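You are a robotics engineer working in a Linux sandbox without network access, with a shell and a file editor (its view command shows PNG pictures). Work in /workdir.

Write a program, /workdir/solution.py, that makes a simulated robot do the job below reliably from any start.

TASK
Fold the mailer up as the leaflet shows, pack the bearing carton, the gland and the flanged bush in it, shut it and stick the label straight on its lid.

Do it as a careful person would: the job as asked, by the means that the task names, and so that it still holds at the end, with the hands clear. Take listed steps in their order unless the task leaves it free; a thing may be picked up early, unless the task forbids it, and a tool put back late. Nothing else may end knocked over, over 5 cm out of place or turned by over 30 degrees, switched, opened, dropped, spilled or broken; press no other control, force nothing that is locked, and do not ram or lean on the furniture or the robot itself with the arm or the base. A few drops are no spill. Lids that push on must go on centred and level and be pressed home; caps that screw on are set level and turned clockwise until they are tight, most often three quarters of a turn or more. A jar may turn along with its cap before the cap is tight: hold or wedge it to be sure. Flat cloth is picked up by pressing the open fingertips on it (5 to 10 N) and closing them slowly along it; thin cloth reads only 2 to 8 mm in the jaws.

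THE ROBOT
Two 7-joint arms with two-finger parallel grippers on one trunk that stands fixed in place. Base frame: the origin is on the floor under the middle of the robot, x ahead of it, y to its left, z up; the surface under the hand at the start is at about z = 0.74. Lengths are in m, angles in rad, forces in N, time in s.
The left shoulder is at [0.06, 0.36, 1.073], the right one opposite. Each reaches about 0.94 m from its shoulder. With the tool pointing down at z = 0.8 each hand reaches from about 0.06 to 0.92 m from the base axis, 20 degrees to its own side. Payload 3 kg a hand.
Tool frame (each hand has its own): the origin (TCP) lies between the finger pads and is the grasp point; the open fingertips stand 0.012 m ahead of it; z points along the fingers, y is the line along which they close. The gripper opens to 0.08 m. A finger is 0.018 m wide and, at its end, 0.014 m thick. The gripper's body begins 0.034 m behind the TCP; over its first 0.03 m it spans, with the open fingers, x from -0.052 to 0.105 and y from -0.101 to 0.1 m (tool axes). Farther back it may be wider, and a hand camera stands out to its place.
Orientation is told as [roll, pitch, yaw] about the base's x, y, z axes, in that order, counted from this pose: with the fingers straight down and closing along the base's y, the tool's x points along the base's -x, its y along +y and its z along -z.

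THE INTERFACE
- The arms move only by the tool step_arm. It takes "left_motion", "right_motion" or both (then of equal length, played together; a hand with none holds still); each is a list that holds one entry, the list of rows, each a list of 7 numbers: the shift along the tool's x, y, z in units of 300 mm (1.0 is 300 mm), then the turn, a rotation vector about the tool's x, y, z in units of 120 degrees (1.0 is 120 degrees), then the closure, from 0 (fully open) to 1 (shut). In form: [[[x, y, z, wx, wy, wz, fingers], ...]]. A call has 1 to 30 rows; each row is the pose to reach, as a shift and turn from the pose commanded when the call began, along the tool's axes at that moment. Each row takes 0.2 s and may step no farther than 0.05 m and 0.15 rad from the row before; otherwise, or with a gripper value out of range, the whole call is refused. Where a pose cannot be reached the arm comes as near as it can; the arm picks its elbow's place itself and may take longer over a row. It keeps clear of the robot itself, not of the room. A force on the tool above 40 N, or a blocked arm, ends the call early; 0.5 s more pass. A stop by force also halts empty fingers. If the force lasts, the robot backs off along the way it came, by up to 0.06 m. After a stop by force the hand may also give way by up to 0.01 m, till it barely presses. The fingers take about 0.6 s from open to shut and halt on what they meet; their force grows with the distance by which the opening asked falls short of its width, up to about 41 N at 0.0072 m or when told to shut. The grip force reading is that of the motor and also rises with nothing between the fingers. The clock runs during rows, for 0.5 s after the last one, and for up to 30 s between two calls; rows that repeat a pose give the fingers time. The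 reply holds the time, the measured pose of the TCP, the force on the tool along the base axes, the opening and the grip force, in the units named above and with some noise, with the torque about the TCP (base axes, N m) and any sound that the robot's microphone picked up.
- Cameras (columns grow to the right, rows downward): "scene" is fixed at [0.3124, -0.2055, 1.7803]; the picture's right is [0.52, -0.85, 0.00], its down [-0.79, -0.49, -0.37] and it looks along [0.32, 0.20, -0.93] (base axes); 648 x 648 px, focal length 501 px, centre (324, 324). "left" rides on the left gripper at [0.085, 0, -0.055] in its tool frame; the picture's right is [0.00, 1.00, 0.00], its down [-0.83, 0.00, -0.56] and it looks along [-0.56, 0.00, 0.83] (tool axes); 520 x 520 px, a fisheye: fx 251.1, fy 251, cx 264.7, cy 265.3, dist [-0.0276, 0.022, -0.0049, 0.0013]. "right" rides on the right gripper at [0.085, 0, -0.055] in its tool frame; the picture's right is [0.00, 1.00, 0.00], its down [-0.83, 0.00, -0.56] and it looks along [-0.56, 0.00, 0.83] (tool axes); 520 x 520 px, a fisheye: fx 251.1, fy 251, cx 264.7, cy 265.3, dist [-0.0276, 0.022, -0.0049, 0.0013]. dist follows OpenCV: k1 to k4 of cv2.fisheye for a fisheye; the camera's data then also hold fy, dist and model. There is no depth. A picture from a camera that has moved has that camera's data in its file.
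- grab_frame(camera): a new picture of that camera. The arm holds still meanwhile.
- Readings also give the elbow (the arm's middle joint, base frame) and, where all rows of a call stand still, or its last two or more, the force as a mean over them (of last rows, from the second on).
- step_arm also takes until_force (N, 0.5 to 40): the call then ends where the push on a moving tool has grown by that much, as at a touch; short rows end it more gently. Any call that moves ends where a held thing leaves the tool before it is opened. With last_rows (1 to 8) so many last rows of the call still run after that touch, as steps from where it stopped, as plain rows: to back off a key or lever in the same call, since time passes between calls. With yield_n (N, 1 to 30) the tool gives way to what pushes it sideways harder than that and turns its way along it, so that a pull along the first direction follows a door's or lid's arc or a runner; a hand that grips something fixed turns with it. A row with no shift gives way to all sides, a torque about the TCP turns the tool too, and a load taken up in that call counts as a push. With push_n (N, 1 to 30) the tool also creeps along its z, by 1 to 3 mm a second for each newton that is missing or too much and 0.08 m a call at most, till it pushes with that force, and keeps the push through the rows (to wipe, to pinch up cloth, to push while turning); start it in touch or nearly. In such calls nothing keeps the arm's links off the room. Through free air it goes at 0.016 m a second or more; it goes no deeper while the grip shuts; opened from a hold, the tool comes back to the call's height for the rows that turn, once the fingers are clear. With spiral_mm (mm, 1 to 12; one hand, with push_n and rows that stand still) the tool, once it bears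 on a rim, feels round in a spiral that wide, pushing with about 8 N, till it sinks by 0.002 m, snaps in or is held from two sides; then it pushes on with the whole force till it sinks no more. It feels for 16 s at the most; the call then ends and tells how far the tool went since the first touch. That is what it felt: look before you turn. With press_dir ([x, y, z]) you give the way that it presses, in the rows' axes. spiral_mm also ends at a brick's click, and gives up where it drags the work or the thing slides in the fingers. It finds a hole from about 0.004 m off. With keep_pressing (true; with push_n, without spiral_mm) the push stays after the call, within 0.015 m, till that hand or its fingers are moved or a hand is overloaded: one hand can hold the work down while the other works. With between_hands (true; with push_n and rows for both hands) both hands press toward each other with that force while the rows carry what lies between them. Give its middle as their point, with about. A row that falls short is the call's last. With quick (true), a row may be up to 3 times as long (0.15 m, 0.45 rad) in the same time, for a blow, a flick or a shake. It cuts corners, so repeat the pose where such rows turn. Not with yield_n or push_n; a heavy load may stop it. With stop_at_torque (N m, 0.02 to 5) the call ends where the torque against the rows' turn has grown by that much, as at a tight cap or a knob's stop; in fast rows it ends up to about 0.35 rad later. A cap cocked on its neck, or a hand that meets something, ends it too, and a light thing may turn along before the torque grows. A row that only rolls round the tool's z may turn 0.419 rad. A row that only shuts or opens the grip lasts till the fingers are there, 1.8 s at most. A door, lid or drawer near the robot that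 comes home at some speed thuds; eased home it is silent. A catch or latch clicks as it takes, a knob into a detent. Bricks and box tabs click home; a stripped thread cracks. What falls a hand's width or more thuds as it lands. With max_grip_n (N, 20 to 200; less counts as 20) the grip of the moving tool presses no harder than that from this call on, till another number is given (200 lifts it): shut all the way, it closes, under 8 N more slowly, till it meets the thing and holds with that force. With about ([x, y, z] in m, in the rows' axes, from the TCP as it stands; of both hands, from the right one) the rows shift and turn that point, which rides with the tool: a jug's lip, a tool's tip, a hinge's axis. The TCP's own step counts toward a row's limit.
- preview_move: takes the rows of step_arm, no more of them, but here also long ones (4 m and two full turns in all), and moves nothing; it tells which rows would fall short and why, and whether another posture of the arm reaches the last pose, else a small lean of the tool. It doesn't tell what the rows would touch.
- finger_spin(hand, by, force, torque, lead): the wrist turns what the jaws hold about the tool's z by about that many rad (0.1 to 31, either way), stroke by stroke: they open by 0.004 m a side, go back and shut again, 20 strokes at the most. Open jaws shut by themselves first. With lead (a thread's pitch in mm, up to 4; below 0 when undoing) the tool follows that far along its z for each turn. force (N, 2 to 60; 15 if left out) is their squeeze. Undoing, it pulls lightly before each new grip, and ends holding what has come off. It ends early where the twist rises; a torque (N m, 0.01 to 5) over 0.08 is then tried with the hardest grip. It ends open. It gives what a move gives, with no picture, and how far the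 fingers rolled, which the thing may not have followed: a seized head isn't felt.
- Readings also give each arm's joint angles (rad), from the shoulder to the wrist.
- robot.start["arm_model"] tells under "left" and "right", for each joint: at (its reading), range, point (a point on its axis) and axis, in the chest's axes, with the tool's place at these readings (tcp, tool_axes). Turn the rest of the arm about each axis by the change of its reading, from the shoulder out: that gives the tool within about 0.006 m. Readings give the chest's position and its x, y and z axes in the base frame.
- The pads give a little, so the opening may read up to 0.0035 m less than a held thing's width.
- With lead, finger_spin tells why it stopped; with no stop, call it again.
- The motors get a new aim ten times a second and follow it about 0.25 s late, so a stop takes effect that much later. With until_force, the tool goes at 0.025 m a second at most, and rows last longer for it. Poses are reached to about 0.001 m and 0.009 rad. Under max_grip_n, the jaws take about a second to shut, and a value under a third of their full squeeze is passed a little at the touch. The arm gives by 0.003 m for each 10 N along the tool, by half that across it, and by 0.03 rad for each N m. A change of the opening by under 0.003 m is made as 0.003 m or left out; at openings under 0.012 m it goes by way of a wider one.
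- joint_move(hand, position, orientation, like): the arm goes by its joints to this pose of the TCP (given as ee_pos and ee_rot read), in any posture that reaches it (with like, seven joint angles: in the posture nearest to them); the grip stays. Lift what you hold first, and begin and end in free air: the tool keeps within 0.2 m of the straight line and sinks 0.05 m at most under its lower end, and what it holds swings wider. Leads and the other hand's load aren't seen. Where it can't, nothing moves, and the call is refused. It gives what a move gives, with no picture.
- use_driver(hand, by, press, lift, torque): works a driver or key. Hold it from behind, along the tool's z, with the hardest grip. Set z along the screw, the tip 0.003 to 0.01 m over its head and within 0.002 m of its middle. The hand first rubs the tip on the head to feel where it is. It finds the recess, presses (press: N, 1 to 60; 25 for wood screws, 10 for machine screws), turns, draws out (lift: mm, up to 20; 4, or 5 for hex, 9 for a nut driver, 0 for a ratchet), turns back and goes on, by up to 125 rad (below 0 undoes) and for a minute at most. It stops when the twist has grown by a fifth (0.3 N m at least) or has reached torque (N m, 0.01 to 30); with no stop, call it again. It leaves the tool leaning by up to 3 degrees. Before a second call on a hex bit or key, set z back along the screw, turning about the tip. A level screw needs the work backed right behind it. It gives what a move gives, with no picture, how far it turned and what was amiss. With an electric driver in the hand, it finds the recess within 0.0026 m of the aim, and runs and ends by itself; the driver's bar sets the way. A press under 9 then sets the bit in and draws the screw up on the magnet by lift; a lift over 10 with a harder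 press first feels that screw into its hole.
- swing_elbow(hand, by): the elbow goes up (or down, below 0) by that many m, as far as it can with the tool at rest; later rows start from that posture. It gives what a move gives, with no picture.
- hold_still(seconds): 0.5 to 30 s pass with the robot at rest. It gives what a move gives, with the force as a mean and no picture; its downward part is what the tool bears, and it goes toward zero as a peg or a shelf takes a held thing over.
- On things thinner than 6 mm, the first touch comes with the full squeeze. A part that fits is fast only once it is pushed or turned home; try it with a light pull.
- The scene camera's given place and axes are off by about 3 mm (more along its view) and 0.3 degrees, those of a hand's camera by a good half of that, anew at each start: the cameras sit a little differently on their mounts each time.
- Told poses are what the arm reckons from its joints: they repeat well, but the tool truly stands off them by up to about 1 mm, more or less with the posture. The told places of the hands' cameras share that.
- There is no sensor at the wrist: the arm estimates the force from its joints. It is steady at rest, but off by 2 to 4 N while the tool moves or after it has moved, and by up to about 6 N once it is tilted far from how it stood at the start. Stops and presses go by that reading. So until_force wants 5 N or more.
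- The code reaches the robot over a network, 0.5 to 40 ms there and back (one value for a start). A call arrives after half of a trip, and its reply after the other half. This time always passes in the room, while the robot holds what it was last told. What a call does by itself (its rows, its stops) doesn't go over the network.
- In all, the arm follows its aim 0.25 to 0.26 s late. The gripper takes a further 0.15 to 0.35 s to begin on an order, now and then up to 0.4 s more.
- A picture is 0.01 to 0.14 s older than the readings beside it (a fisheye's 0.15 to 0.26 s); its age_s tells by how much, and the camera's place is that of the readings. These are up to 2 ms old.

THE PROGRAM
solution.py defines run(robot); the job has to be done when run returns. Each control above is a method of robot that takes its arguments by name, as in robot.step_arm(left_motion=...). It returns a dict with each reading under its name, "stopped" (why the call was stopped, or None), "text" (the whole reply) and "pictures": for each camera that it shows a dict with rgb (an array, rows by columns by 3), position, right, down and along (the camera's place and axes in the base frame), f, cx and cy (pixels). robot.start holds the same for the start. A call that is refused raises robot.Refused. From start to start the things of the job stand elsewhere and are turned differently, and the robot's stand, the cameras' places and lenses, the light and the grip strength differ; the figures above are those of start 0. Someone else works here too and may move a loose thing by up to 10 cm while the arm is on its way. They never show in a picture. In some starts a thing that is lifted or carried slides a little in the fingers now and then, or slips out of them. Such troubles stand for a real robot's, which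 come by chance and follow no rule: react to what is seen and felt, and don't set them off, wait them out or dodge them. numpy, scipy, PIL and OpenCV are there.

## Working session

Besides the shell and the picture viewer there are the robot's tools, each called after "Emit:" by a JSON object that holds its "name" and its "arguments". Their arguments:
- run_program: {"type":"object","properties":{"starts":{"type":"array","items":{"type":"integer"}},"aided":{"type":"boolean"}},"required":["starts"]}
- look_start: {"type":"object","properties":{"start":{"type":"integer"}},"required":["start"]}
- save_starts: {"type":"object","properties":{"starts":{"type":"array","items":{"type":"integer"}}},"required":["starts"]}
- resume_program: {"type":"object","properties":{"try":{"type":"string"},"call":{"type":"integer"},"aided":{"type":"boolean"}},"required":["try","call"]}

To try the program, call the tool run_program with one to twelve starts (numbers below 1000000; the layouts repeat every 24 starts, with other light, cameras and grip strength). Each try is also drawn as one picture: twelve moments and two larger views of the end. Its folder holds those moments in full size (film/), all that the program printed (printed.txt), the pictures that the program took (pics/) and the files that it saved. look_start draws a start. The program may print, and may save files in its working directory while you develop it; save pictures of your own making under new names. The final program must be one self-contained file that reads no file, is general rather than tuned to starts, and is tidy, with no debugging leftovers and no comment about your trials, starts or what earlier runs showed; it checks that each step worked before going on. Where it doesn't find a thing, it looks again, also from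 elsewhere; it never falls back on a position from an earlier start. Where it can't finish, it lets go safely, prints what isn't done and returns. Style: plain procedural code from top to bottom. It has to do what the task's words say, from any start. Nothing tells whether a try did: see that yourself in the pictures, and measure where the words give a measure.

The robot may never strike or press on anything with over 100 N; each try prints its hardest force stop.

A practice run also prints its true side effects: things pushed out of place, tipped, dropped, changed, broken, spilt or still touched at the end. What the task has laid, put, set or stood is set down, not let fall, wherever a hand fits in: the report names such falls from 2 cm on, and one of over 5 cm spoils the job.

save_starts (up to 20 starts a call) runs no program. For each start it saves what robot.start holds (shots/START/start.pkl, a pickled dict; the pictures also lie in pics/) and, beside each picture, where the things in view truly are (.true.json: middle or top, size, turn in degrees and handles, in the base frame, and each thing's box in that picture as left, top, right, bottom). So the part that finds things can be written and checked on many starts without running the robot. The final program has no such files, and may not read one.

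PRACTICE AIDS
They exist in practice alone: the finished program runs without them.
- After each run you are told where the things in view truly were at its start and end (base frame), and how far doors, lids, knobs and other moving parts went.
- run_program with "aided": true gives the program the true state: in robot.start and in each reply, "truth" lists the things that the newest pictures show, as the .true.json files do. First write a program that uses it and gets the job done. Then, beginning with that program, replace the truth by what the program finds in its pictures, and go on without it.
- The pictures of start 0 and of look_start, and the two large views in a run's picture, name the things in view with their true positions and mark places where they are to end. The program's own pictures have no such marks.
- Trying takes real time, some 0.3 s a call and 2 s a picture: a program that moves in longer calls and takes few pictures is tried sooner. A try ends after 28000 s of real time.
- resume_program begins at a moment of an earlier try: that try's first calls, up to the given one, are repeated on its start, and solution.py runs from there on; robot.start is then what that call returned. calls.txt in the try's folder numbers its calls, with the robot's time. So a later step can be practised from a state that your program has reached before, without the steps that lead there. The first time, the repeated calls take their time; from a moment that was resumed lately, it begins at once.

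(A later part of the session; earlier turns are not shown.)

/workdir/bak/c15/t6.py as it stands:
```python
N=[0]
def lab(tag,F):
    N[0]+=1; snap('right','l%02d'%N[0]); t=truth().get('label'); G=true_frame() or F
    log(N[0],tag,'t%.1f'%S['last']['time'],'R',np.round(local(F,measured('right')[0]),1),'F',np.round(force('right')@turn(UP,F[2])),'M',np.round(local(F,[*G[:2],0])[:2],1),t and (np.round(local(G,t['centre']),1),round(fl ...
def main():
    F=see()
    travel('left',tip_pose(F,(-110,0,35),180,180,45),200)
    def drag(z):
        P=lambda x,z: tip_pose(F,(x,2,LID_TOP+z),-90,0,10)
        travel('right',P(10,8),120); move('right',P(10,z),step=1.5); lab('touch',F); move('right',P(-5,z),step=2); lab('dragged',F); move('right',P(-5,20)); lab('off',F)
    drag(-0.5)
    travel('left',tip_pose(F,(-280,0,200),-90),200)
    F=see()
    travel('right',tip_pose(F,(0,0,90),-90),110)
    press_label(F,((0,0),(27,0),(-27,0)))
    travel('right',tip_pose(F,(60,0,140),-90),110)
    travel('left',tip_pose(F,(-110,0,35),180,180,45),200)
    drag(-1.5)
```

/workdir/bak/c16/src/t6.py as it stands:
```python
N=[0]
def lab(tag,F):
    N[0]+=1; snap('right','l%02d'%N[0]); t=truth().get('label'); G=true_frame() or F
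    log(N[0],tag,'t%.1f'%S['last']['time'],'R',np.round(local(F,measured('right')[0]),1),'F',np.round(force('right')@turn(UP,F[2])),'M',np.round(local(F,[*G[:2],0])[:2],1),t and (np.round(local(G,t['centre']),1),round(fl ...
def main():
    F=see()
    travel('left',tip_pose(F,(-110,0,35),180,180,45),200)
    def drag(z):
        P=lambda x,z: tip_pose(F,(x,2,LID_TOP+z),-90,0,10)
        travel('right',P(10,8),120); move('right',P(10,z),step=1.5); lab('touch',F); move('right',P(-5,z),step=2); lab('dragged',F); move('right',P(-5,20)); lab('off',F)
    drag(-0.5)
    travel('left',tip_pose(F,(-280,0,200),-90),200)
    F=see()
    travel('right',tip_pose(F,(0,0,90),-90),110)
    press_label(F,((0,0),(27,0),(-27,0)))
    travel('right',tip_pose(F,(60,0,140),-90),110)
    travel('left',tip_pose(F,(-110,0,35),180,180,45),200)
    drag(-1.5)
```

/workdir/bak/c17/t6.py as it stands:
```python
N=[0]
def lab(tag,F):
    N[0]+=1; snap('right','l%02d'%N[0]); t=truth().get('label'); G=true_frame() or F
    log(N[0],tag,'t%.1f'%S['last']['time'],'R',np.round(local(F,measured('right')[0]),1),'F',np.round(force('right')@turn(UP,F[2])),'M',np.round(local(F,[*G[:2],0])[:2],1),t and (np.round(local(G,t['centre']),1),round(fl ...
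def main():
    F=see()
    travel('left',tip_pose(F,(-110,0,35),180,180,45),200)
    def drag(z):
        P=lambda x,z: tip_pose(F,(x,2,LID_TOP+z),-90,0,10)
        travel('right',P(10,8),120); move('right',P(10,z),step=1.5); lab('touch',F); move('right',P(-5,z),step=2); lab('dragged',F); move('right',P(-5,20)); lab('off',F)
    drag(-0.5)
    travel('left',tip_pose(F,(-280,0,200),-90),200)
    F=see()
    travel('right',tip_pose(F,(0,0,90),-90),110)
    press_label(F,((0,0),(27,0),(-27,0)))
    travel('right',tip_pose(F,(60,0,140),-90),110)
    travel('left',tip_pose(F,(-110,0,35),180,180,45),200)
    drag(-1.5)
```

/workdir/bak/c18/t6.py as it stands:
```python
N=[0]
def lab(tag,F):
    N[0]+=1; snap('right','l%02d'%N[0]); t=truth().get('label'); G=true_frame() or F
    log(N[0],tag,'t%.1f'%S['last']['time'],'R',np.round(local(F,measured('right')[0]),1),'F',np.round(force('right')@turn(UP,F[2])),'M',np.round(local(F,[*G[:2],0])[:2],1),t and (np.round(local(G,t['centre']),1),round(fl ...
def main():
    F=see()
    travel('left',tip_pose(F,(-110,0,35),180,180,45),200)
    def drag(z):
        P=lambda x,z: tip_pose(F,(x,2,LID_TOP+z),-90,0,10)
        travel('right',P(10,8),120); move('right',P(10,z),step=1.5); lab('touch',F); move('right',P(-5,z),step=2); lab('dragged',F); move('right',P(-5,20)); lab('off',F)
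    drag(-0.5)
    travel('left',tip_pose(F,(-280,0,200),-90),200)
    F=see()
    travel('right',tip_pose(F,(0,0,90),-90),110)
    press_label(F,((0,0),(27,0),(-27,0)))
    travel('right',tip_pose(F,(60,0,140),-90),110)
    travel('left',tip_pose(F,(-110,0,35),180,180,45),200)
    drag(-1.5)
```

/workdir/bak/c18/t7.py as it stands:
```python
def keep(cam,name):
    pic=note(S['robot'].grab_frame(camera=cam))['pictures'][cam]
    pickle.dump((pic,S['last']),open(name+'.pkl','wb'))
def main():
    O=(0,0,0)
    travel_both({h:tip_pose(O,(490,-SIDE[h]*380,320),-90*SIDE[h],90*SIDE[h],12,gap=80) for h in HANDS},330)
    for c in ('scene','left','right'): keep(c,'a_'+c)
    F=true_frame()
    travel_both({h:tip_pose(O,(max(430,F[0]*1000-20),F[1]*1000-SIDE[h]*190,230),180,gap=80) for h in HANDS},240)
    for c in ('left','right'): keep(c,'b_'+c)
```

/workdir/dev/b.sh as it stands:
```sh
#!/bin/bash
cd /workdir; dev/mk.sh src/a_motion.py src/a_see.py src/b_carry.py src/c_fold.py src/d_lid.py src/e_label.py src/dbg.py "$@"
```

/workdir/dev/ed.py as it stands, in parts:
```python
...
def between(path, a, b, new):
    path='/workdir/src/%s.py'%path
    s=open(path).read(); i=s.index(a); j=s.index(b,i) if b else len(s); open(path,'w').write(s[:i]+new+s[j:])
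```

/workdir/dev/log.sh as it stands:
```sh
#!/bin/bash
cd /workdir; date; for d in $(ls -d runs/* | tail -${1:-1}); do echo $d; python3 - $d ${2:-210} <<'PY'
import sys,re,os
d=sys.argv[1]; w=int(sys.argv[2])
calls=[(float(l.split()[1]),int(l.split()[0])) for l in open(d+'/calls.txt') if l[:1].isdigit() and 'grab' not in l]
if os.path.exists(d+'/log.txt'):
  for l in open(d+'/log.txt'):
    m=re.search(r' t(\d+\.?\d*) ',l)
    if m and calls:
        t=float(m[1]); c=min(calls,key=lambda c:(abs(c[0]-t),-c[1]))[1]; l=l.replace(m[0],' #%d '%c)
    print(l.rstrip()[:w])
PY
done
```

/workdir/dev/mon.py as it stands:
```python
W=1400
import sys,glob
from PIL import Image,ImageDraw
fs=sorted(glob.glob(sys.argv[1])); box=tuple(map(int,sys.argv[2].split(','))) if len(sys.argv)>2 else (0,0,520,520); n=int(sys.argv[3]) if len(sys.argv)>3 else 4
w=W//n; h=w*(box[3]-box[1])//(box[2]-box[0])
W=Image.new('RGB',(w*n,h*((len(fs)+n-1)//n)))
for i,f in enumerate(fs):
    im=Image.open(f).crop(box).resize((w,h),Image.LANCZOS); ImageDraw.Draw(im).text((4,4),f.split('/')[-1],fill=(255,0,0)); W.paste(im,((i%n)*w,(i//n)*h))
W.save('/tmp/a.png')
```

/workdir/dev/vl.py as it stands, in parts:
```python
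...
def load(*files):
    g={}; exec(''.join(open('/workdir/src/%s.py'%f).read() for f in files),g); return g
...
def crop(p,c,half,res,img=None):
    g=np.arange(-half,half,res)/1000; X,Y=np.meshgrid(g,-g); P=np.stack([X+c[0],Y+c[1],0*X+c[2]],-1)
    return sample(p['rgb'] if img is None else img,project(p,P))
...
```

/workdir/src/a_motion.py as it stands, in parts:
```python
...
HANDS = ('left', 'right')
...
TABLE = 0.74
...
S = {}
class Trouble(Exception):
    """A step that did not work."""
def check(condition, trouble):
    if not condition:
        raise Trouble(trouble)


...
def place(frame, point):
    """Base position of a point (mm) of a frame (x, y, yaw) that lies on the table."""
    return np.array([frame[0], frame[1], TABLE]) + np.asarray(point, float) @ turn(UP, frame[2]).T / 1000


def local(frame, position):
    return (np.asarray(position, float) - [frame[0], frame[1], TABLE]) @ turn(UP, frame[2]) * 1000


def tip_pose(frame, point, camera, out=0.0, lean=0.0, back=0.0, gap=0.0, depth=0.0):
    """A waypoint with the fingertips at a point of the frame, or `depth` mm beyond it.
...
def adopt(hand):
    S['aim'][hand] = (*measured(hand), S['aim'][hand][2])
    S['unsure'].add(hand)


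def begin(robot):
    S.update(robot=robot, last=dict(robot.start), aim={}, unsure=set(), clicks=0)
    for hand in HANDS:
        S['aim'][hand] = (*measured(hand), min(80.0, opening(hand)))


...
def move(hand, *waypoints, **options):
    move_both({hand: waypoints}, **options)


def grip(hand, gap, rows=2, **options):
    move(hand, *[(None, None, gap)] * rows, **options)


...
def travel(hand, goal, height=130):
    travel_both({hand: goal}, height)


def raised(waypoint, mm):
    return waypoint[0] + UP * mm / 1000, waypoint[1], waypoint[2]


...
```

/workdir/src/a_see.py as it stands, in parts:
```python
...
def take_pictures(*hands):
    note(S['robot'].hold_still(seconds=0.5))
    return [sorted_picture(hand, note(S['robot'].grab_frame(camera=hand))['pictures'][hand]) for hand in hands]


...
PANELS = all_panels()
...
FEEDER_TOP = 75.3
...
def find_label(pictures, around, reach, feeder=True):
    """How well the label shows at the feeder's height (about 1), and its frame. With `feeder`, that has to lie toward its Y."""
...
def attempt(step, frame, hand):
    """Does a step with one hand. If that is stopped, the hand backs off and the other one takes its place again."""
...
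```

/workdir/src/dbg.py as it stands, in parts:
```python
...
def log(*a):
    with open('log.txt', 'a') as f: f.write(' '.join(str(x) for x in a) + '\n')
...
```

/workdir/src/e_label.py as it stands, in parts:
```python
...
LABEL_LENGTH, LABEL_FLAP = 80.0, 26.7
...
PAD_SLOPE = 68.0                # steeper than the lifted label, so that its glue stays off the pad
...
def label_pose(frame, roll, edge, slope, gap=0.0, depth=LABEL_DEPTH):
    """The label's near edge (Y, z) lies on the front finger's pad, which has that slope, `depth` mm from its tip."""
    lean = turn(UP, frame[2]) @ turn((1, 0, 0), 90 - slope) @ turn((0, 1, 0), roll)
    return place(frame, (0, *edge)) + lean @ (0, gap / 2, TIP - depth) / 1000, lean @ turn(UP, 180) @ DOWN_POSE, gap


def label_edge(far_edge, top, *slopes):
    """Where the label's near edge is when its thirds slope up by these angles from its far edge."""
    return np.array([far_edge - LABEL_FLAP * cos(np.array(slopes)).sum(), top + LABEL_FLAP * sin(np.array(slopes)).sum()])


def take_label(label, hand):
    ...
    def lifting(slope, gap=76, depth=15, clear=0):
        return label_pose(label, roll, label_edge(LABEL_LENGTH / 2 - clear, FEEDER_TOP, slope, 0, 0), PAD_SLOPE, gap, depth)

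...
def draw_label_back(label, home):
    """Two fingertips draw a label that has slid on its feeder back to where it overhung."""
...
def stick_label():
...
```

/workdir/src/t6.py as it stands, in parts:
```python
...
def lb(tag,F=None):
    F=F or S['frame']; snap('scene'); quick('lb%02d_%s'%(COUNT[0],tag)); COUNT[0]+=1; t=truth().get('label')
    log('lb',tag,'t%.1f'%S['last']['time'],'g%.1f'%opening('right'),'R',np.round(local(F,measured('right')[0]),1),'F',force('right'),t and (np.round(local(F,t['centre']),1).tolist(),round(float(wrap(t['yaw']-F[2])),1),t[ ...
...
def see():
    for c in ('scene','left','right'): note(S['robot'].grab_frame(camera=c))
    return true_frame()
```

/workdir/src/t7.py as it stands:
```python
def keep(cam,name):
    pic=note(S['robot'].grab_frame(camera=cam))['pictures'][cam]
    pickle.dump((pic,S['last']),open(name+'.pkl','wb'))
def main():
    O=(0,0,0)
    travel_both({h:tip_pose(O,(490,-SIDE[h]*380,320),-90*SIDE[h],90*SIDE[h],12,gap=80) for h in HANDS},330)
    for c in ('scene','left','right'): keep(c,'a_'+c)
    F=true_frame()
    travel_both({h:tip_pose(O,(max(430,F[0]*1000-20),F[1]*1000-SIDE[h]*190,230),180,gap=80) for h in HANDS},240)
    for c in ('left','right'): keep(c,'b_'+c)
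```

Emit:
{"name": "resume_program", "arguments": {"try": "166_start257", "call": 376, "aided": true}}

```text
start 257: the program ran to its end; ended at 695 s after 41 calls; force stops 0; side effects: none; picture: runs/169_start257/film.png
truly, at the start (base frame, m): mailer middle [0.562, 0.043, 0.741], turned 65.0 degrees; bearing carton middle [0.637, 0.348, 0.748], turned -13.0 degrees; mailer inside top [0.558, 0.045, 0.743], turned 65.0 degrees; gland middle [0.537, 0.324, 0.748], turned 132.0 degrees; flanged bush middle [0.425, 0.409, 0.749], turned -149.0 degrees; label middle [0.55, -0.332, 0.815], turned -100.0 degrees; mailer left outer wall middle [0.506, -0.075, 0.741], turned to -0.0 degrees (shut 90.0, open 0.0); mailer left wall top middle [0.49, -0.107, 0.741], turned to 0.0 degrees (shut 90.0, open 0.0); mailer left back ear middle [0.428, -0.028, 0.741], turned to 0.0 degrees (shut 90.0, open 0.0); mailer left inner wall middle [0.475, -0.139, 0.741], turned to 0.0 degrees (shut 90.0, open 0.0); mailer left front ear middle [0.591, -0.105, 0.741], turned to -0.0 degrees (shut 90.0, open 0.0); mailer back wall middle [0.479, 0.083, 0.741], turned to -0.0 degrees (shut 90.0, open 0.0); mailer left lid wing middle [0.35, 0.021, 0.741], turned to 0.0 degrees (shut 90.0, open 0.0); mailer front wall middle [0.644, 0.004, 0.741], turned to 0.0 degrees (shut 90.0, open 0.0); mailer lid middle [0.398, 0.121, 0.741], turned to -0.0 degrees (shut 90.0, open 0.0); mailer right lid wing middle [0.445, 0.222, 0.741], turned to 0.0 degrees (shut 90.0, open 0.0)
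truly, at the end (base frame, m): label middle [0.485, 0.108, 0.806], turned -90.0 degrees; mailer lid middle [0.486, 0.109, 0.804], turned to 91.1 degrees (shut 90.0, open 0.0); mailer front wall middle [0.427, 0.11, 0.774], turned to 89.2 degrees (shut 90.0, open 0.0); mailer tuck flap middle [0.43, 0.11, 0.773], turned to 88.5 degrees (shut 90.0, open 0.0); mailer right wall top middle [0.485, 0.014, 0.807], turned to 88.2 degrees (shut 90.0, open 0.0); mailer left wall top middle [0.487, 0.204, 0.807], turned to 89.5 degrees (shut 90.0, open 0.0); mailer right lid wing middle [0.486, 0.028, 0.781], turned to 103.2 degrees (shut 90.0, open 0.0); mailer back wall middle [0.544, 0.109, 0.774], turned to 91.2 degrees (shut 90.0, open 0.0); mailer left lid wing middle [0.488, 0.196, 0.78], turned to 90.7 degrees (shut 90.0, open 0.0); mailer right inner wall middle [0.485, 0.018, 0.775], turned to 91.1 degrees (shut 90.0, open 0.0); mailer right outer wall middle [0.485, 0.011, 0.774], turned to 89.6 degrees (shut 90.0, open 0.0); mailer left inner wall middle [0.487, 0.2, 0.775], turned to 89.8 degrees (shut 90.0, open 0.0); mailer left outer wall middle [0.487, 0.208, 0.774], turned to 89.6 degrees (shut 90.0, open 0.0)
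truly, parts that move: mailer left outer wall turns from 90 (shut) to 0 (open) degrees: -0 at the start, -0 to 90.4 on the way, 89.6 at the end; mailer left wall top turns from 90 (shut) to 0 (open) degrees: 0 at the start, 0 to 98.1 on the way, 89.5 at the end; mailer left back ear turns from 90 (shut) to 0 (open) degrees: 0 at the start, 0 to 172 on the way, 89.5 at the end; mailer left inner wall turns from 90 (shut) to 0 (open) degrees: 0 at the start, 0 to 106.8 on the way, 89.8 at the end; mailer left front ear turns from 90 (shut) to 0 (open) degrees: -0 at the start, -0.9 to 169.3 on the way, 89.5 at the end; mailer back wall turns from 90 (shut) to 0 (open) degrees: -0 at the start, -0.1 to 91.2 on the way, 91.2 at the end; mailer left lid wing turns from 90 (shut) to 0 (open) degrees: 0 at the start, 0 to 172 on the way, 90.7 at the end; mailer front wall turns from 90 (shut) to 0 (open) degrees: 0 at the start, 0 to 141.5 on the way, 89.2 at the end
```

```bash
cd /workdir && dev/log.sh 1 200 | tail -12
```

```text
home (np.float64(0.5522063490501931), np.float64(-0.3306837119000555), np.float64(-100.32781748076012)) true (0.55, -0.332, -100.0) res [-0.    0.    1.02 -0.16 -0.11 -0.01] roll -20.0 box (np.float64
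lb lifted #383 g75.9 R [  0.8   5.5 111.4] F [-0.9  0.4  0.1] ([1.6, 4.1, 87.0], 0.3, 0, [0.815, 0.838])
lb near #386 g15.8 R [  0.5 -22.   99.9] F [ 0.2 -0.2 -0.7] ([1.6, 4.1, 87.0], 0.3, 0, [0.815, 0.838])
lb nearer #389 g15.8 R [  3.5 -15.6  95.4] F [-0.4 -1.6  1. ] ([1.4, 5.1, 91.0], 0.3, 19, [0.815, 0.847])
lb pinched #392 g0.4 R [  3.5 -15.5  95. ] F [-0.2 -1.5  0.4] ([1.3, 11.2, 91.0], 0.3, 11, [0.815, 0.847])
lb taken #396 g0.4 R [  3.5  21.7 177.5] F [-0.9 -1.7  0.4] ([1.8, 25.5, 150.0], 0.3, 83, [0.85, 0.93])
v06 r #401 fit 1 err(0.2 -1.5 -0.2) moved 0.1 lw=95/91 rw=95/103
lb a_down #404 g0.4 R [ 4.  -5.8 91.5] F [-2.2 -2.4  4. ] ([1.6, 13.9, 85.0], 0.1, 25, [0.807, 0.843])
lb b_press #407 g0.4 R [ 3.2 -6.2 85.1] F [-6.2 -5.3 13.6] ([0.6, 13.9, 81.0], 0.1, 11, [0.806, 0.836])
lb c_open #410 g43.6 R [  2.9 -23.6  92.9] F [ 1.9 -2.9  8.5] ([-0.2, 2.9, 66.0], 1.1, 2, [0.804, 0.808])
lb d_off #413 g43.6 R [  4.1 -26.6 139.9] F [-1.4 -1.9  2.9] ([-0.2, 1.9, 66.0], 1.1, 2, [0.804, 0.808])
label laid #416 g43.6 ([1.2, -1.0, 66.0], 0.6, 2, [0.804, 0.808]) 91.1
```

View /tmp/a.png

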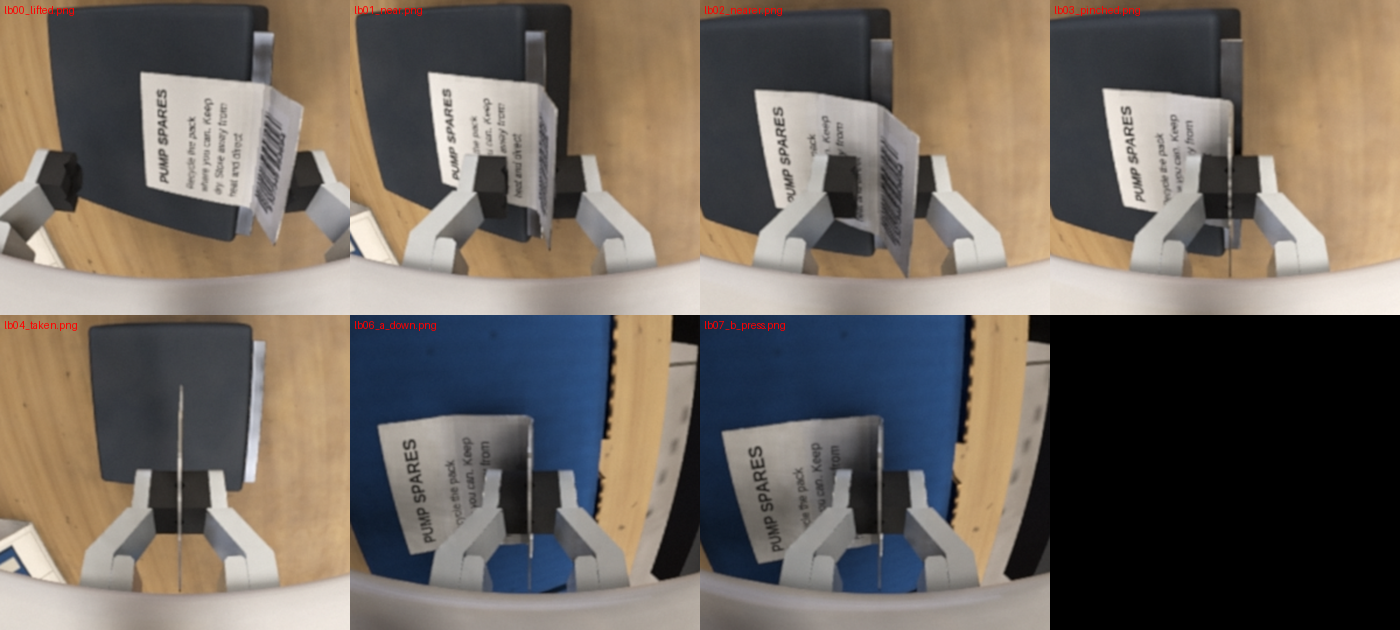

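```bash
cd /workdir && cp src/t6.py src/t7.py && cat >> src/t7.py <<'EOF'
def run(robot):
    begin(robot); label=(0.5522,-0.3307,-100.33); S['frame']=label; roll=-20.0; hand='right'; log(robot.start['text'][:60], robot.start['stopped'])
    def peeling(*slopes, gap=0, clear=0):
        return (*label_pose(label, roll, label_edge(LABEL_LENGTH / 2 - clear, FEEDER_TOP, *slopes), slopes[0])[:2], gap)
    lb('nearer',label)
    grip(hand, 0, 3); lb('pinched', label)
    for slopes in ((30, 0), (55, 25), (82, 82)):
        move(hand, peeling(82, *slopes, clear=8), step=8); lb('peel',label)
    move(hand, raised(S['aim'][hand], 30)); lb('up',label)
EOF
dev/b.sh src/t7.py
```

```text
(no output)
```

Emit:
{"name": "resume_program", "arguments": {"try": "166_start257", "call": 381, "aided": true}}

```text
start 257: the program ran to its end; ended at 675 s after 17 calls; force stops 0; side effects: none; picture: runs/170_start257/film.png
truly, at the start (base frame, m): mailer middle [0.562, 0.043, 0.741], turned 65.0 degrees; bearing carton middle [0.637, 0.348, 0.748], turned -13.0 degrees; mailer inside top [0.558, 0.045, 0.743], turned 65.0 degrees; gland middle [0.537, 0.324, 0.748], turned 132.0 degrees; flanged bush middle [0.425, 0.409, 0.749], turned -149.0 degrees; label middle [0.55, -0.332, 0.815], turned -100.0 degrees; mailer left outer wall middle [0.506, -0.075, 0.741], turned to -0.0 degrees (shut 90.0, open 0.0); mailer left wall top middle [0.49, -0.107, 0.741], turned to 0.0 degrees (shut 90.0, open 0.0); mailer left back ear middle [0.428, -0.028, 0.741], turned to 0.0 degrees (shut 90.0, open 0.0); mailer left inner wall middle [0.475, -0.139, 0.741], turned to 0.0 degrees (shut 90.0, open 0.0); mailer left front ear middle [0.591, -0.105, 0.741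], turned to -0.0 degrees (shut 90.0, open 0.0); mailer back wall middle [0.479, 0.083, 0.741], turned to -0.0 degrees (shut 90.0, open 0.0); mailer left lid wing middle [0.35, 0.021, 0.741], turned to 0.0 degrees (shut 90.0, open 0.0); mailer front wall middle [0.644, 0.004, 0.741], turned to 0.0 degrees (shut 90.0, open 0.0); mailer lid middle [0.398, 0.121, 0.741], turned to -0.0 degrees (shut 90.0, open 0.0); mailer right lid wing middle [0.445, 0.222, 0.741], turned to 0.0 degrees (shut 90.0, open 0.0)
truly, at the end (base frame, m): label middle [0.569, -0.335, 0.816], turned -99.0 degrees; label feeder middle [0.592, -0.339, 0.777], turned -100.0 degrees; mailer left wall top middle [0.486, 0.203, 0.807], turned to 89.6 degrees (shut 90.0, open 0.0); mailer left outer wall middle [0.486, 0.207, 0.774], turned to 89.6 degrees (shut 90.0, open 0.0); mailer left lid wing middle [0.487, 0.195, 0.781], turned to 90.8 degrees (shut 90.0, open 0.0); mailer left inner wall middle [0.486, 0.199, 0.775], turned to 89.8 degrees (shut 90.0, open 0.0); mailer lid middle [0.485, 0.108, 0.805], turned to 90.5 degrees (shut 90.0, open 0.0); mailer right wall top middle [0.483, 0.013, 0.807], turned to 88.3 degrees (shut 90.0, open 0.0); mailer tuck flap middle [0.428, 0.109, 0.774], turned to 89.1 degrees (shut 90.0, open 0.0); mailer front wall middle [0.425, 0.109, 0.774], turned to 89.2 degrees (shut 90.0, open 0.0); mailer right outer wall middle [0.483, 0.01, 0.774], turned to 89.6 degrees (shut 90.0, open 0.0); mailer back wall middle [0.543, 0.107, 0.774], turned to 91.1 degrees (shut 90.0, open 0.0); mailer right inner wall middle [0.483, 0.017, 0.775], turned to 91.1 degrees (shut 90.0, open 0.0)
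truly, parts that move: mailer left outer wall turns from 90 (shut) to 0 (open) degrees: -0 at the start, -0 to 89.6 on the way, 89.6 at the end; mailer left wall top turns from 90 (shut) to 0 (open) degrees: 0 at the start, 0 to 89.6 on the way, 89.6 at the end; mailer left back ear turns from 90 (shut) to 0 (open) degrees: 0 at the start, 0 to 0 on the way, 0 at the end; mailer left inner wall turns from 90 (shut) to 0 (open) degrees: 0 at the start, 0 to 89.8 on the way, 89.8 at the end; mailer left front ear turns from 90 (shut) to 0 (open) degrees: -0 at the start, -0 to -0 on the way, -0 at the end; mailer back wall turns from 90 (shut) to 0 (open) degrees: -0 at the start, -0 to 91.1 on the way, 91.1 at the end; mailer left lid wing turns from 90 (shut) to 0 (open) degrees: 0 at the start, 0 to 90.8 on the way, 90.8 at the end; mailer front wall turns from 90 (shut) to 0 (open) degrees: 0 at the start, 0 to 89.2 on the way, 89.2 at the end
```

```bash
cd /workdir && dev/log.sh 1 200 | tail -9; python3 dev/mon.py 'runs/170_start257/lb0[0-7]*.png' 110,200,410,470 3; grep -h "^label laid\|^label pressed" runs/15[12]_*/log.txt | cut -c1-110
```

```text
time: 667.9
left_ee_pos: [0.4792, 0.4299, 0.9824]
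left_ee_ro None
lb nearer #381 g15.8 R [  2.8 -15.9  93.6] F [-0.5 -0.3 -0.1] ([1.2, 17.3, 76.0], 1.3, 2, [0.815, 0.817])
lb pinched #384 g0.0 R [  2.8 -15.8  93.7] F [-0.5 -0.3 -0.1] ([1.2, 17.3, 76.0], 1.3, 2, [0.815, 0.817])
lb peel #387 g0.0 R [  3.4 -20.7 107.6] F [-0.7 -1.3  0.7] ([1.2, 17.3, 76.0], 1.3, 2, [0.815, 0.817])
lb peel #390 g0.0 R [  2.9 -10.2 127.7] F [ 0.5 -1.9  0.3] ([1.2, 17.3, 76.0], 1.3, 2, [0.815, 0.817])
lb peel #393 g0.0 R [  3.   21.8 148. ] F [-0.5 -1.6  0. ] ([1.2, 17.3, 76.0], 1.3, 2, [0.815, 0.817])
lb up #396 g0.0 R [  3.4  22.1 177.4] F [-0.1 -2.   0.6] ([1.2, 17.3, 76.0], 1.3, 2, [0.815, 0.817])
label laid t678.3 g44.1 ([7.1, -0.2, 67.0], -0.7, 2, [0.805, 0.809]) 91.2
label pressed t702.6 g79.8 ([7.1, -0.2, 66.0], -0.8, 2, [0.804, 0.808]) 91.5
label laid t729.4 g43.9 ([0.2, 0.1, 67.0], -0.3, 2, [0.805, 0.809]) 91.1
label pressed t754.0 g80.1 ([0.2, -0.1, 66.0], -0.5, 2, [0.804, 0.808]) 91.5
label laid t726.5 g43.7 ([2.7, -1.3, 67.0], -0.7, 2, [0.805, 0.808]) 91.2
label pressed t750.9 g79.5 ([3.0, -0.5, 66.0], -0.9, 2, [0.805, 0.808]) 91.5
label laid t712.5 g43.9 ([0.0, 1.6, 67.0], -0.2, 2, [0.805, 0.808]) 91.2
label pressed t737.5 g80.0 ([-0.2, 1.4, 66.0], 0.8, 2, [0.804, 0.808]) 91.5
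label laid t672.9 g44.1 ([2.9, -1.5, 66.0], 0.3, 2, [0.804, 0.808]) 91.1
label pressed t697.2 g80.0 ([3.0, -0.4, 66.0], 0.3, 2, [0.804, 0.808]) 91.5
label laid t682.1 g43.7 ([3.1, -0.1, 67.0], -0.2, 2, [0.805, 0.809]) 91.1
label pressed t707.6 g80.1 ([3.2, 0.9, 66.0], -0.1, 2, [0.804, 0.808]) 91.5
label laid t669.1 g43.6 ([5.1, -3.4, 67.0], -2.0, 2, [0.805, 0.809]) 91.1
label pressed t714.2 g79.9 ([4.9, -2.3, 66.0], -2.2, 2, [0.804, 0.808]) 91.5
label laid t701.4 g43.8 ([1.2, 1.8, 67.0], 0.6, 2, [0.805, 0.809]) 91.1
label pressed t726.8 g79.7 ([1.3, 2.8, 66.0], 0.4, 2, [0.804, 0.808]) 91.5
label laid t735.8 g43.7 ([1.9, -1.3, 67.0], -0.0, 2, [0.804, 0.809]) 91.2
label pressed t780.3 g79.8 ([2.1, -0.9, 66.0], -0.1, 2, [0.804, 0.808]) 91.5
label laid t692.3 g43.4 ([3.5, 0.9, 67.0], -0.7, 2, [0.805, 0.809]) 91.1
label pressed t716.8 g80.1 ([4.1, 1.4, 66.0], -0.9, 2, [0.804, 0.808]) 91.5
label laid t686.6 g43.7 ([2.1, 0.4, 67.0], -0.0, 2, [0.805, 0.808]) 91.2
label pressed t711.4 g79.8 ([2.9, -0.1, 66.0], -0.0, 2, [0.804, 0.808]) 91.5
label laid t753.8 g44.1 ([3.3, -1.6, 66.0], -0.4, 2, [0.804, 0.808]) 91.2
label pressed t799.8 g80.1 ([3.6, -0.8, 66.0], -0.5, 2, [0.804, 0.808]) 91.5
label laid t683.3 g43.7 ([4.4, -2.6, 66.0], -0.4, 2, [0.805, 0.808]) 91.1
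label pressed t727.8 g80.0 ([5.2, -2.2, 66.0], -0.7, 2, [0.804, 0.808]) 91.5
label laid t643.9 g43.6 ([2.3, 0.4, 67.0], -0.5, 2, [0.804, 0.809]) 91.1
label pressed t669.7 g80.1 ([2.3, 0.3, 66.0], -0.4, 2, [0.804, 0.808]) 91.5
label laid t731.4 g44.0 ([0.3, -1.7, 67.0], -0.4, 2, [0.805, 0.808]) 91.1
label pressed t756.5 g79.9 ([0.8, -1.2, 66.0], -0.3, 2, [0.804, 0.808]) 91.5
label laid t675.0 g43.6 ([2.6, 1.5, 67.0], -0.6, 2, [0.805, 0.809]) 91.1
label pressed t700.1 g79.6 ([2.8, 2.4, 66.0], -0.6, 2, [0.804, 0.808]) 91.5
```

View /tmp/a.png

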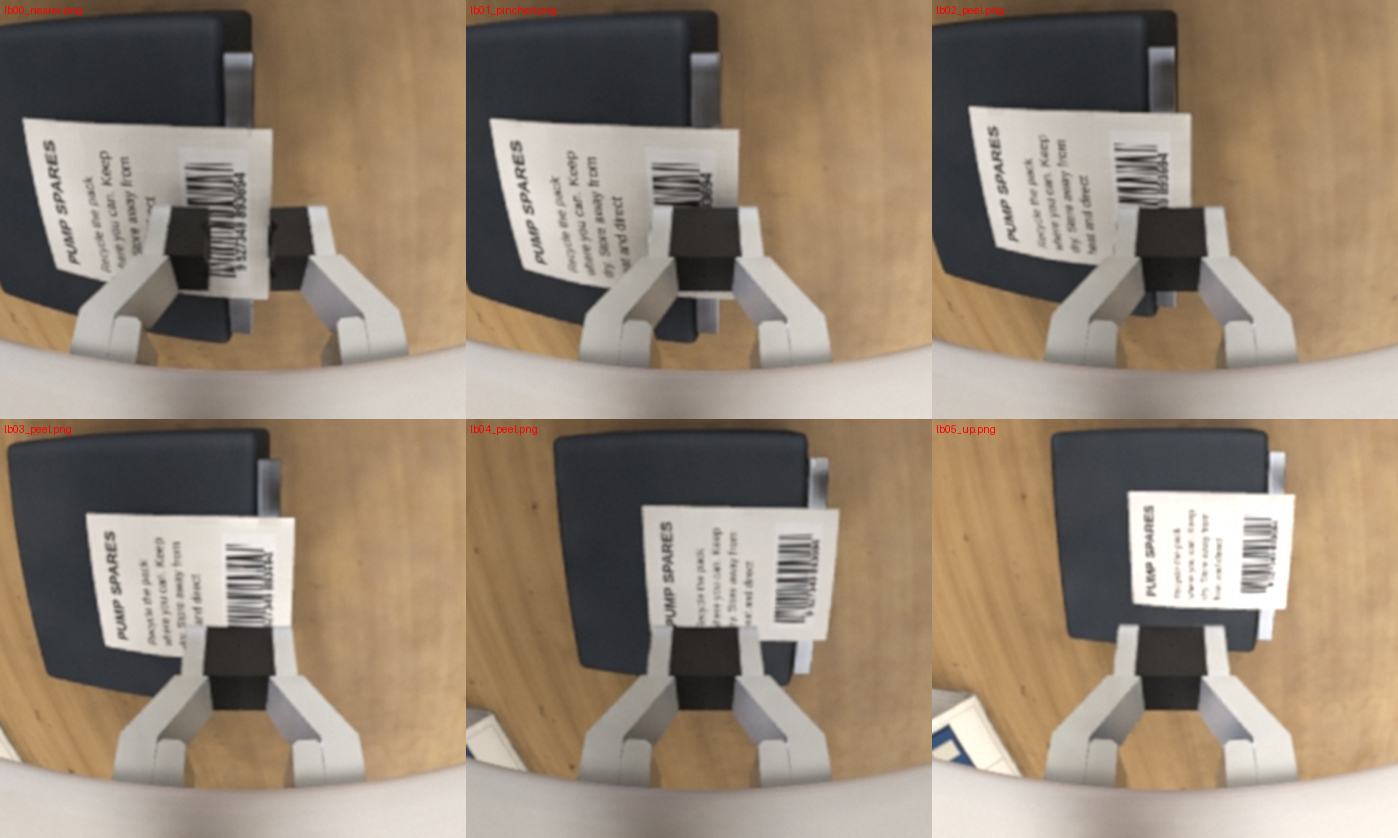

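```bash
cd /workdir && grep -h "label [01]\.[0-9][0-9] \[" runs/15[12]_*/log.txt | awk 'NR%2==0' | sed 's/.*err//' | tr '\n' ' '; python3 - <<'EOF'
import sys; sys.path.insert(0,'dev'); from ed import *
sub('e_label','''FEEDER_TOP, slope, 0, 0), PAD_SLOPE, gap, depth)''','''FEEDER_TOP, slope, 0, 0), max(PAD_SLOPE, slope + 30), gap, depth)''')
EOF
dev/b.sh src/t6.py
```

```text
(-0.7 1.5 0.0) (-1.0 1.7 -0.2) (-1.2 1.0 0.2) (-0.3 0.1 -0.1) (0.1 0.3 -0.2) (-0.7 1.2 0.2) (-0.3 0.8 -0.2) (-1.1 0.6 -0.3) (0.2 1.4 -0.8) (-1.3 1.1 -0.6) (-0.3 0.9 0.3) (-0.7 0.2 0.7) (0.0 1.5 0.1) (0.3 -2.3 -0.3) (0.1 0.9 -0.1) (-0.9 0.4 -0.2) 
```

Emit:
{"name": "resume_program", "arguments": {"try": "166_start257", "call": 376, "aided": true}}

```text
start 257: the program ran to its end; ended at 695 s after 41 calls; force stops 0; side effects: none; picture: runs/171_start257/film.png
truly, at the start (base frame, m): mailer middle [0.562, 0.043, 0.741], turned 65.0 degrees; bearing carton middle [0.637, 0.348, 0.748], turned -13.0 degrees; mailer inside top [0.558, 0.045, 0.743], turned 65.0 degrees; gland middle [0.537, 0.324, 0.748], turned 132.0 degrees; flanged bush middle [0.425, 0.409, 0.749], turned -149.0 degrees; label middle [0.55, -0.332, 0.815], turned -100.0 degrees; mailer left outer wall middle [0.506, -0.075, 0.741], turned to -0.0 degrees (shut 90.0, open 0.0); mailer left wall top middle [0.49, -0.107, 0.741], turned to 0.0 degrees (shut 90.0, open 0.0); mailer left back ear middle [0.428, -0.028, 0.741], turned to 0.0 degrees (shut 90.0, open 0.0); mailer left inner wall middle [0.475, -0.139, 0.741], turned to 0.0 degrees (shut 90.0, open 0.0); mailer left front ear middle [0.591, -0.105, 0.741], turned to -0.0 degrees (shut 90.0, open 0.0); mailer back wall middle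 [0.479, 0.083, 0.741], turned to -0.0 degrees (shut 90.0, open 0.0); mailer left lid wing middle [0.35, 0.021, 0.741], turned to 0.0 degrees (shut 90.0, open 0.0); mailer front wall middle [0.644, 0.004, 0.741], turned to 0.0 degrees (shut 90.0, open 0.0); mailer lid middle [0.398, 0.121, 0.741], turned to -0.0 degrees (shut 90.0, open 0.0); mailer right lid wing middle [0.445, 0.222, 0.741], turned to 0.0 degrees (shut 90.0, open 0.0)
truly, at the end (base frame, m): label middle [0.485, 0.106, 0.806], turned -91.0 degrees; mailer lid middle [0.486, 0.109, 0.804], turned to 91.1 degrees (shut 90.0, open 0.0); mailer front wall middle [0.427, 0.111, 0.774], turned to 89.2 degrees (shut 90.0, open 0.0); mailer tuck flap middle [0.43, 0.111, 0.773], turned to 88.5 degrees (shut 90.0, open 0.0); mailer right wall top middle [0.484, 0.014, 0.807], turned to 88.2 degrees (shut 90.0, open 0.0); mailer right lid wing middle [0.485, 0.028, 0.781], turned to 103.2 degrees (shut 90.0, open 0.0); mailer left wall top middle [0.488, 0.204, 0.807], turned to 89.5 degrees (shut 90.0, open 0.0); mailer back wall middle [0.544, 0.108, 0.774], turned to 91.2 degrees (shut 90.0, open 0.0); mailer right inner wall middle [0.484, 0.018, 0.775], turned to 91.1 degrees (shut 90.0, open 0.0); mailer left lid wing middle [0.489, 0.196, 0.78], turned to 90.7 degrees (shut 90.0, open 0.0); mailer right outer wall middle [0.484, 0.011, 0.774], turned to 89.6 degrees (shut 90.0, open 0.0); mailer left inner wall middle [0.488, 0.201, 0.775], turned to 89.8 degrees (shut 90.0, open 0.0); mailer left outer wall middle [0.488, 0.208, 0.774], turned to 89.6 degrees (shut 90.0, open 0.0)
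truly, parts that move: mailer left outer wall turns from 90 (shut) to 0 (open) degrees: -0 at the start, -0 to 89.6 on the way, 89.6 at the end; mailer left wall top turns from 90 (shut) to 0 (open) degrees: 0 at the start, 0 to 89.6 on the way, 89.5 at the end; mailer left back ear turns from 90 (shut) to 0 (open) degrees: 0 at the start, 0 to 0 on the way, 0 at the end; mailer left inner wall turns from 90 (shut) to 0 (open) degrees: 0 at the start, 0 to 89.8 on the way, 89.8 at the end; mailer left front ear turns from 90 (shut) to 0 (open) degrees: -0 at the start, -0 to -0 on the way, -0 at the end; mailer back wall turns from 90 (shut) to 0 (open) degrees: -0 at the start, -0 to 91.2 on the way, 91.2 at the end; mailer left lid wing turns from 90 (shut) to 0 (open) degrees: 0 at the start, 0 to 90.8 on the way, 90.7 at the end; mailer front wall turns from 90 (shut) to 0 (open) degrees: 0 at the start, 0 to 89.3 on the way, 89.2 at the end
```

```bash
cd /workdir && dev/log.sh 1 200 | tail -11; python3 dev/mon.py 'runs/171_start257/lb0[0-3]*.png' 170,260,410,470 4
```

```text
lb lifted #383 g75.9 R [  0.4   8.1 102.5] F [-0.6 -0.3 -0.2] ([1.6, 4.1, 87.0], 0.3, 0, [0.815, 0.839])
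lb near #386 g15.8 R [  0.6 -21.5  98.4] F [ 0.1 -0.9  0.6] ([1.6, 4.1, 87.0], 0.3, 0, [0.815, 0.839])
lb nearer #389 g16.3 R [  2.7 -16.   97.8] F [-3.5 -2.6  8.6] ([1.2, 6.1, 88.0], 0.3, 0, [0.815, 0.841])
lb pinched #392 g0.4 R [  3.4 -15.9  95.1] F [ 0.1 -1.9  0.2] ([2.3, 11.4, 89.0], 0.3, 2, [0.815, 0.843])
lb taken #396 g0.4 R [  3.5  22.2 177.3] F [-0.4 -1.8 -0.4] ([1.6, 26.5, 145.0], 0.3, 82, [0.846, 0.925])
v06 r #401 fit 1 err(0.4 -1.5 -0.1) moved 0.1 lw=95/91 rw=95/103
lb a_down #404 g0.4 R [ 3.9 -5.8 91.7] F [-2.  -1.7  3.2] ([2.5, 12.0, 83.0], 0.1, 15, [0.807, 0.839])
lb b_press #407 g0.4 R [ 4.1 -5.2 83.6] F [-3.5 -3.6  7.2] ([2.5, 13.0, 78.0], 0.1, 2, [0.805, 0.831])
lb c_open #410 g44.7 R [  2.9 -23.5  93.1] F [ 2.5 -1.6  7.5] ([1.7, 3.0, 66.0], 0.1, 2, [0.804, 0.808])
lb d_off #413 g44.4 R [  4.  -25.6 139.8] F [-0.8 -1.4  2.6] ([1.7, 2.0, 66.0], 0.1, 2, [0.804, 0.808])
label laid #416 g44.4 ([3.3, -1.0, 66.0], 0.3, 2, [0.804, 0.808]) 91.1
```

View /tmp/a.png

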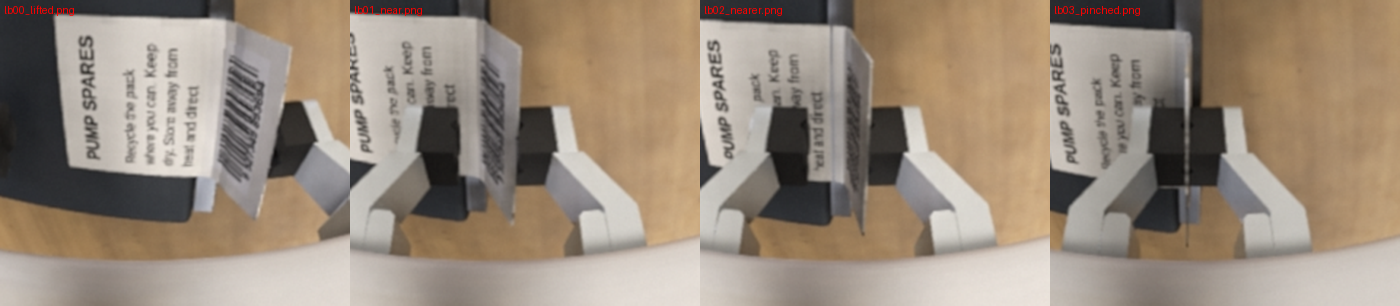

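```bash
cd /workdir && python3 - <<'EOF'
from PIL import Image, ImageDraw
import numpy as np, json
def proj(P,j):
    R=np.array([[0,1,0],[-0.83,0,-0.56],[-0.56,0,0.83]]); R=R/np.linalg.norm(R,axis=1)[:,None]
    s=R@(np.array(P)/1000-[0.085,0,-0.055]); a=np.hypot(s[0],s[1]); t=np.arctan2(a,s[2]); b=t*np.polyval([*j['dist'][::-1],1],t*t)
    return s[:2]*b/a*[j['f'],j['fy']]+[j['cx'],j['cy']]
j=json.load(open('runs/166_start257/pics/442_right.json'))
o=Image.new('RGB',(1600,800))
for i,(p,box,g) in enumerate((('runs/166_start257/pics/442_right.png',(115,315,195,395),40),('runs/171_start257/lb01_near.png',(205,310,285,390),8))):
    a=np.asarray(Image.open(p).convert('RGB').crop(box).resize((800,800),Image.BICUBIC))/255.
    m=Image.fromarray(np.uint8(np.clip(a*3,0,1)**0.8*255)); d=ImageDraw.Draw(m)
    for z in (12,6,0,-6,-12):
        for x in (9,-9):
            u=(proj((x,-g,z),j)-box[:2])*10; d.ellipse([*(u-3),*(u+3)],fill='red'); d.text(tuple(u+4),str(12-z),fill='red')
    o.paste(m,(800*i,0))
o.save('/tmp/a.png')
EOF
```

```text
(no output)
```

View /tmp/a.png

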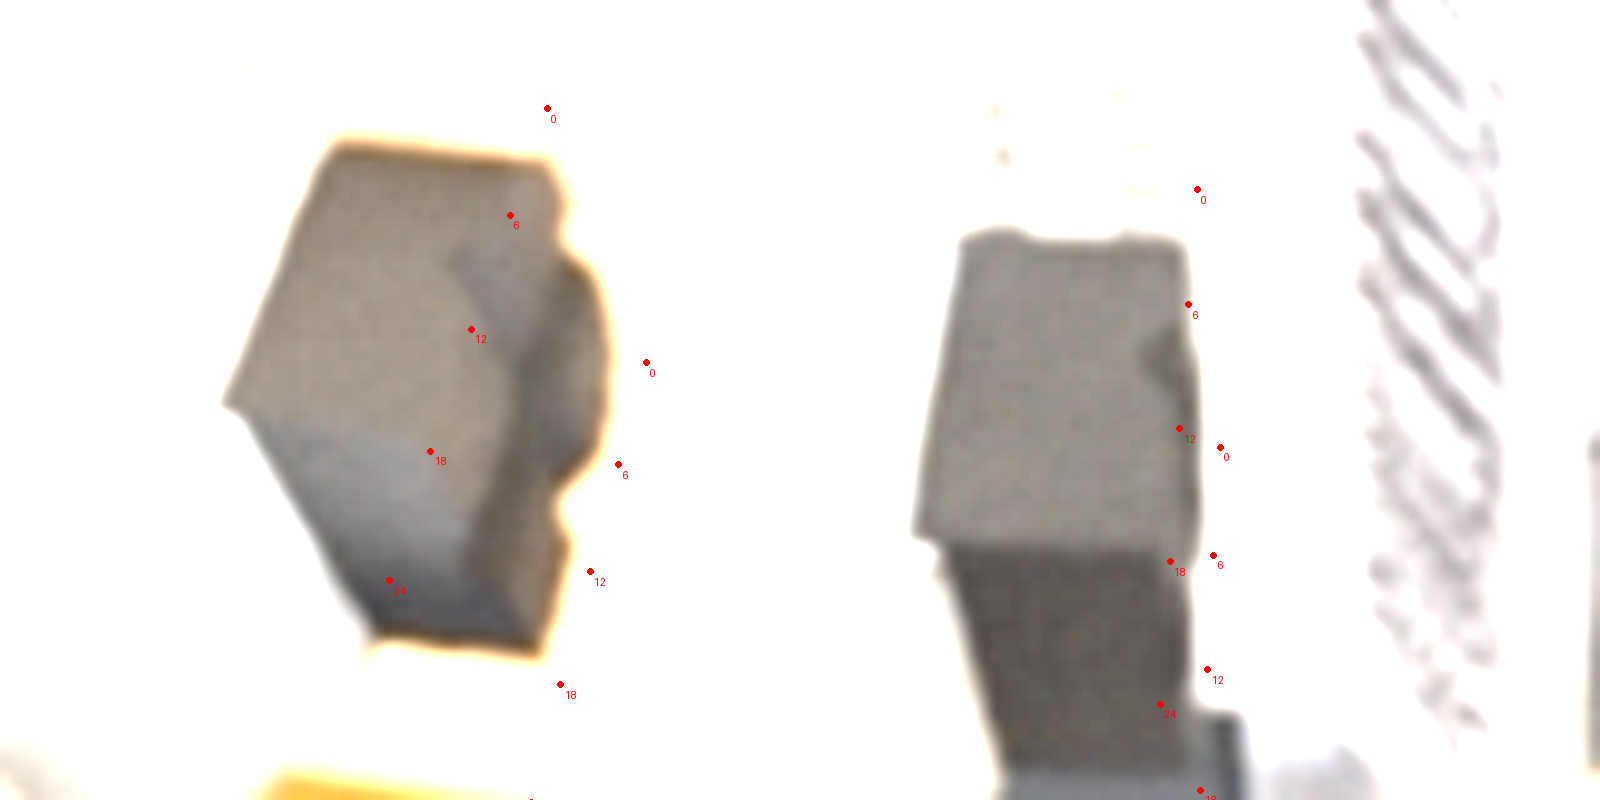

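```bash
cd /workdir && cp bak/c18/e_label.py src/e_label.py && grep -n "push_n" src/[a-e]_*.py | cut -c1-170; python3 - <<'EOF'
import sys; sys.path.insert(0,'dev'); from ed import *
between('e_label','def draw_label_back','def stick_label','''def draw_label_back(label, home):
    """Two fingertips draw a label that has slid on its feeder back to where it overhung."""
    def on(frame, z):
        return tip_pose(frame, (0, 20, FEEDER_TOP + z), -90, gap=24)
    travel('right', on(label, 25), 170)
    move('right', on(label, 3), on(label, 0), step=8)
    move('right', *[on(label, 0)] * 5, on(home, 0), step=2, swing=2, push_n=10); lb('drawn', home)
    adopt('right')
    travel('right', on(home, 25), 0)


def look_at_feeder(home):
    travel('right', tip_pose((max(0.4, home[0] + 0.03), home[1], 0), (0, 0, FEEDER_TOP + 110), 180, gap=80), 200)
    return take_pictures('right')


def fetch_label():
    """Peels the label off its feeder with the right hand. Returns where it lay."""
    label = home = see_label(look_at_feeder(S['label']), S['label'], 0.03)
    for _ in range(8):
        if local(home, place(label, (0, 0, 0)))[1] > 4:
            draw_label_back(label, home)
        else:
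            attempt(take_label, label, 'right')
            pictures = take_pictures('right'); keep(pictures, 'taken'); lab('taken', home)
            if S['aim']['right'][2] == 0 and find_label(pictures, home, 0.06, feeder=False)[0] < 0.6:
                return label
        score, label = find_label(look_at_feeder(home), home, 0.06, feeder=False); log('on feeder %.2f' % score, np.round(local(home, (*label[:2], TABLE)), 1), label[2] - home[2])
        check(score > 0.6, 'the label is not on its feeder any more')
    raise Trouble('the label did not come off its feeder')


''')
EOF
sed -n '/^def draw_label_back/,/^def stick_label/p' src/e_label.py | tail -5
cp src/t6.py src/t7.py && cat >> src/t7.py <<'EOF'
def see_label(*a): return (0.5522,-0.3307,-100.33)
def run(robot):
    begin(robot); S.update(mount={h:np.zeros(6) for h in HANDS},parts={}); S['frame']=see(); S['label']=see_label()
    S['folds']={**{n:90 for n in PANELS if n!='floor'},'left wing':95,'right wing':95}; S['angles']=dict(S['folds'])
    move('right', raised(S['aim']['right'], 60))
    stick_label()
EOF
dev/b.sh src/t7.py
```

```text
src/c_fold.py:228:    grip(hand, 8, 3, push_n=14, keep_pressing=True); st('kept' + walls(S['frame']), S['frame'])
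        check(score > 0.6, 'the label is not on its feeder any more')
    raise Trouble('the label did not come off its feeder')


def stick_label():
```

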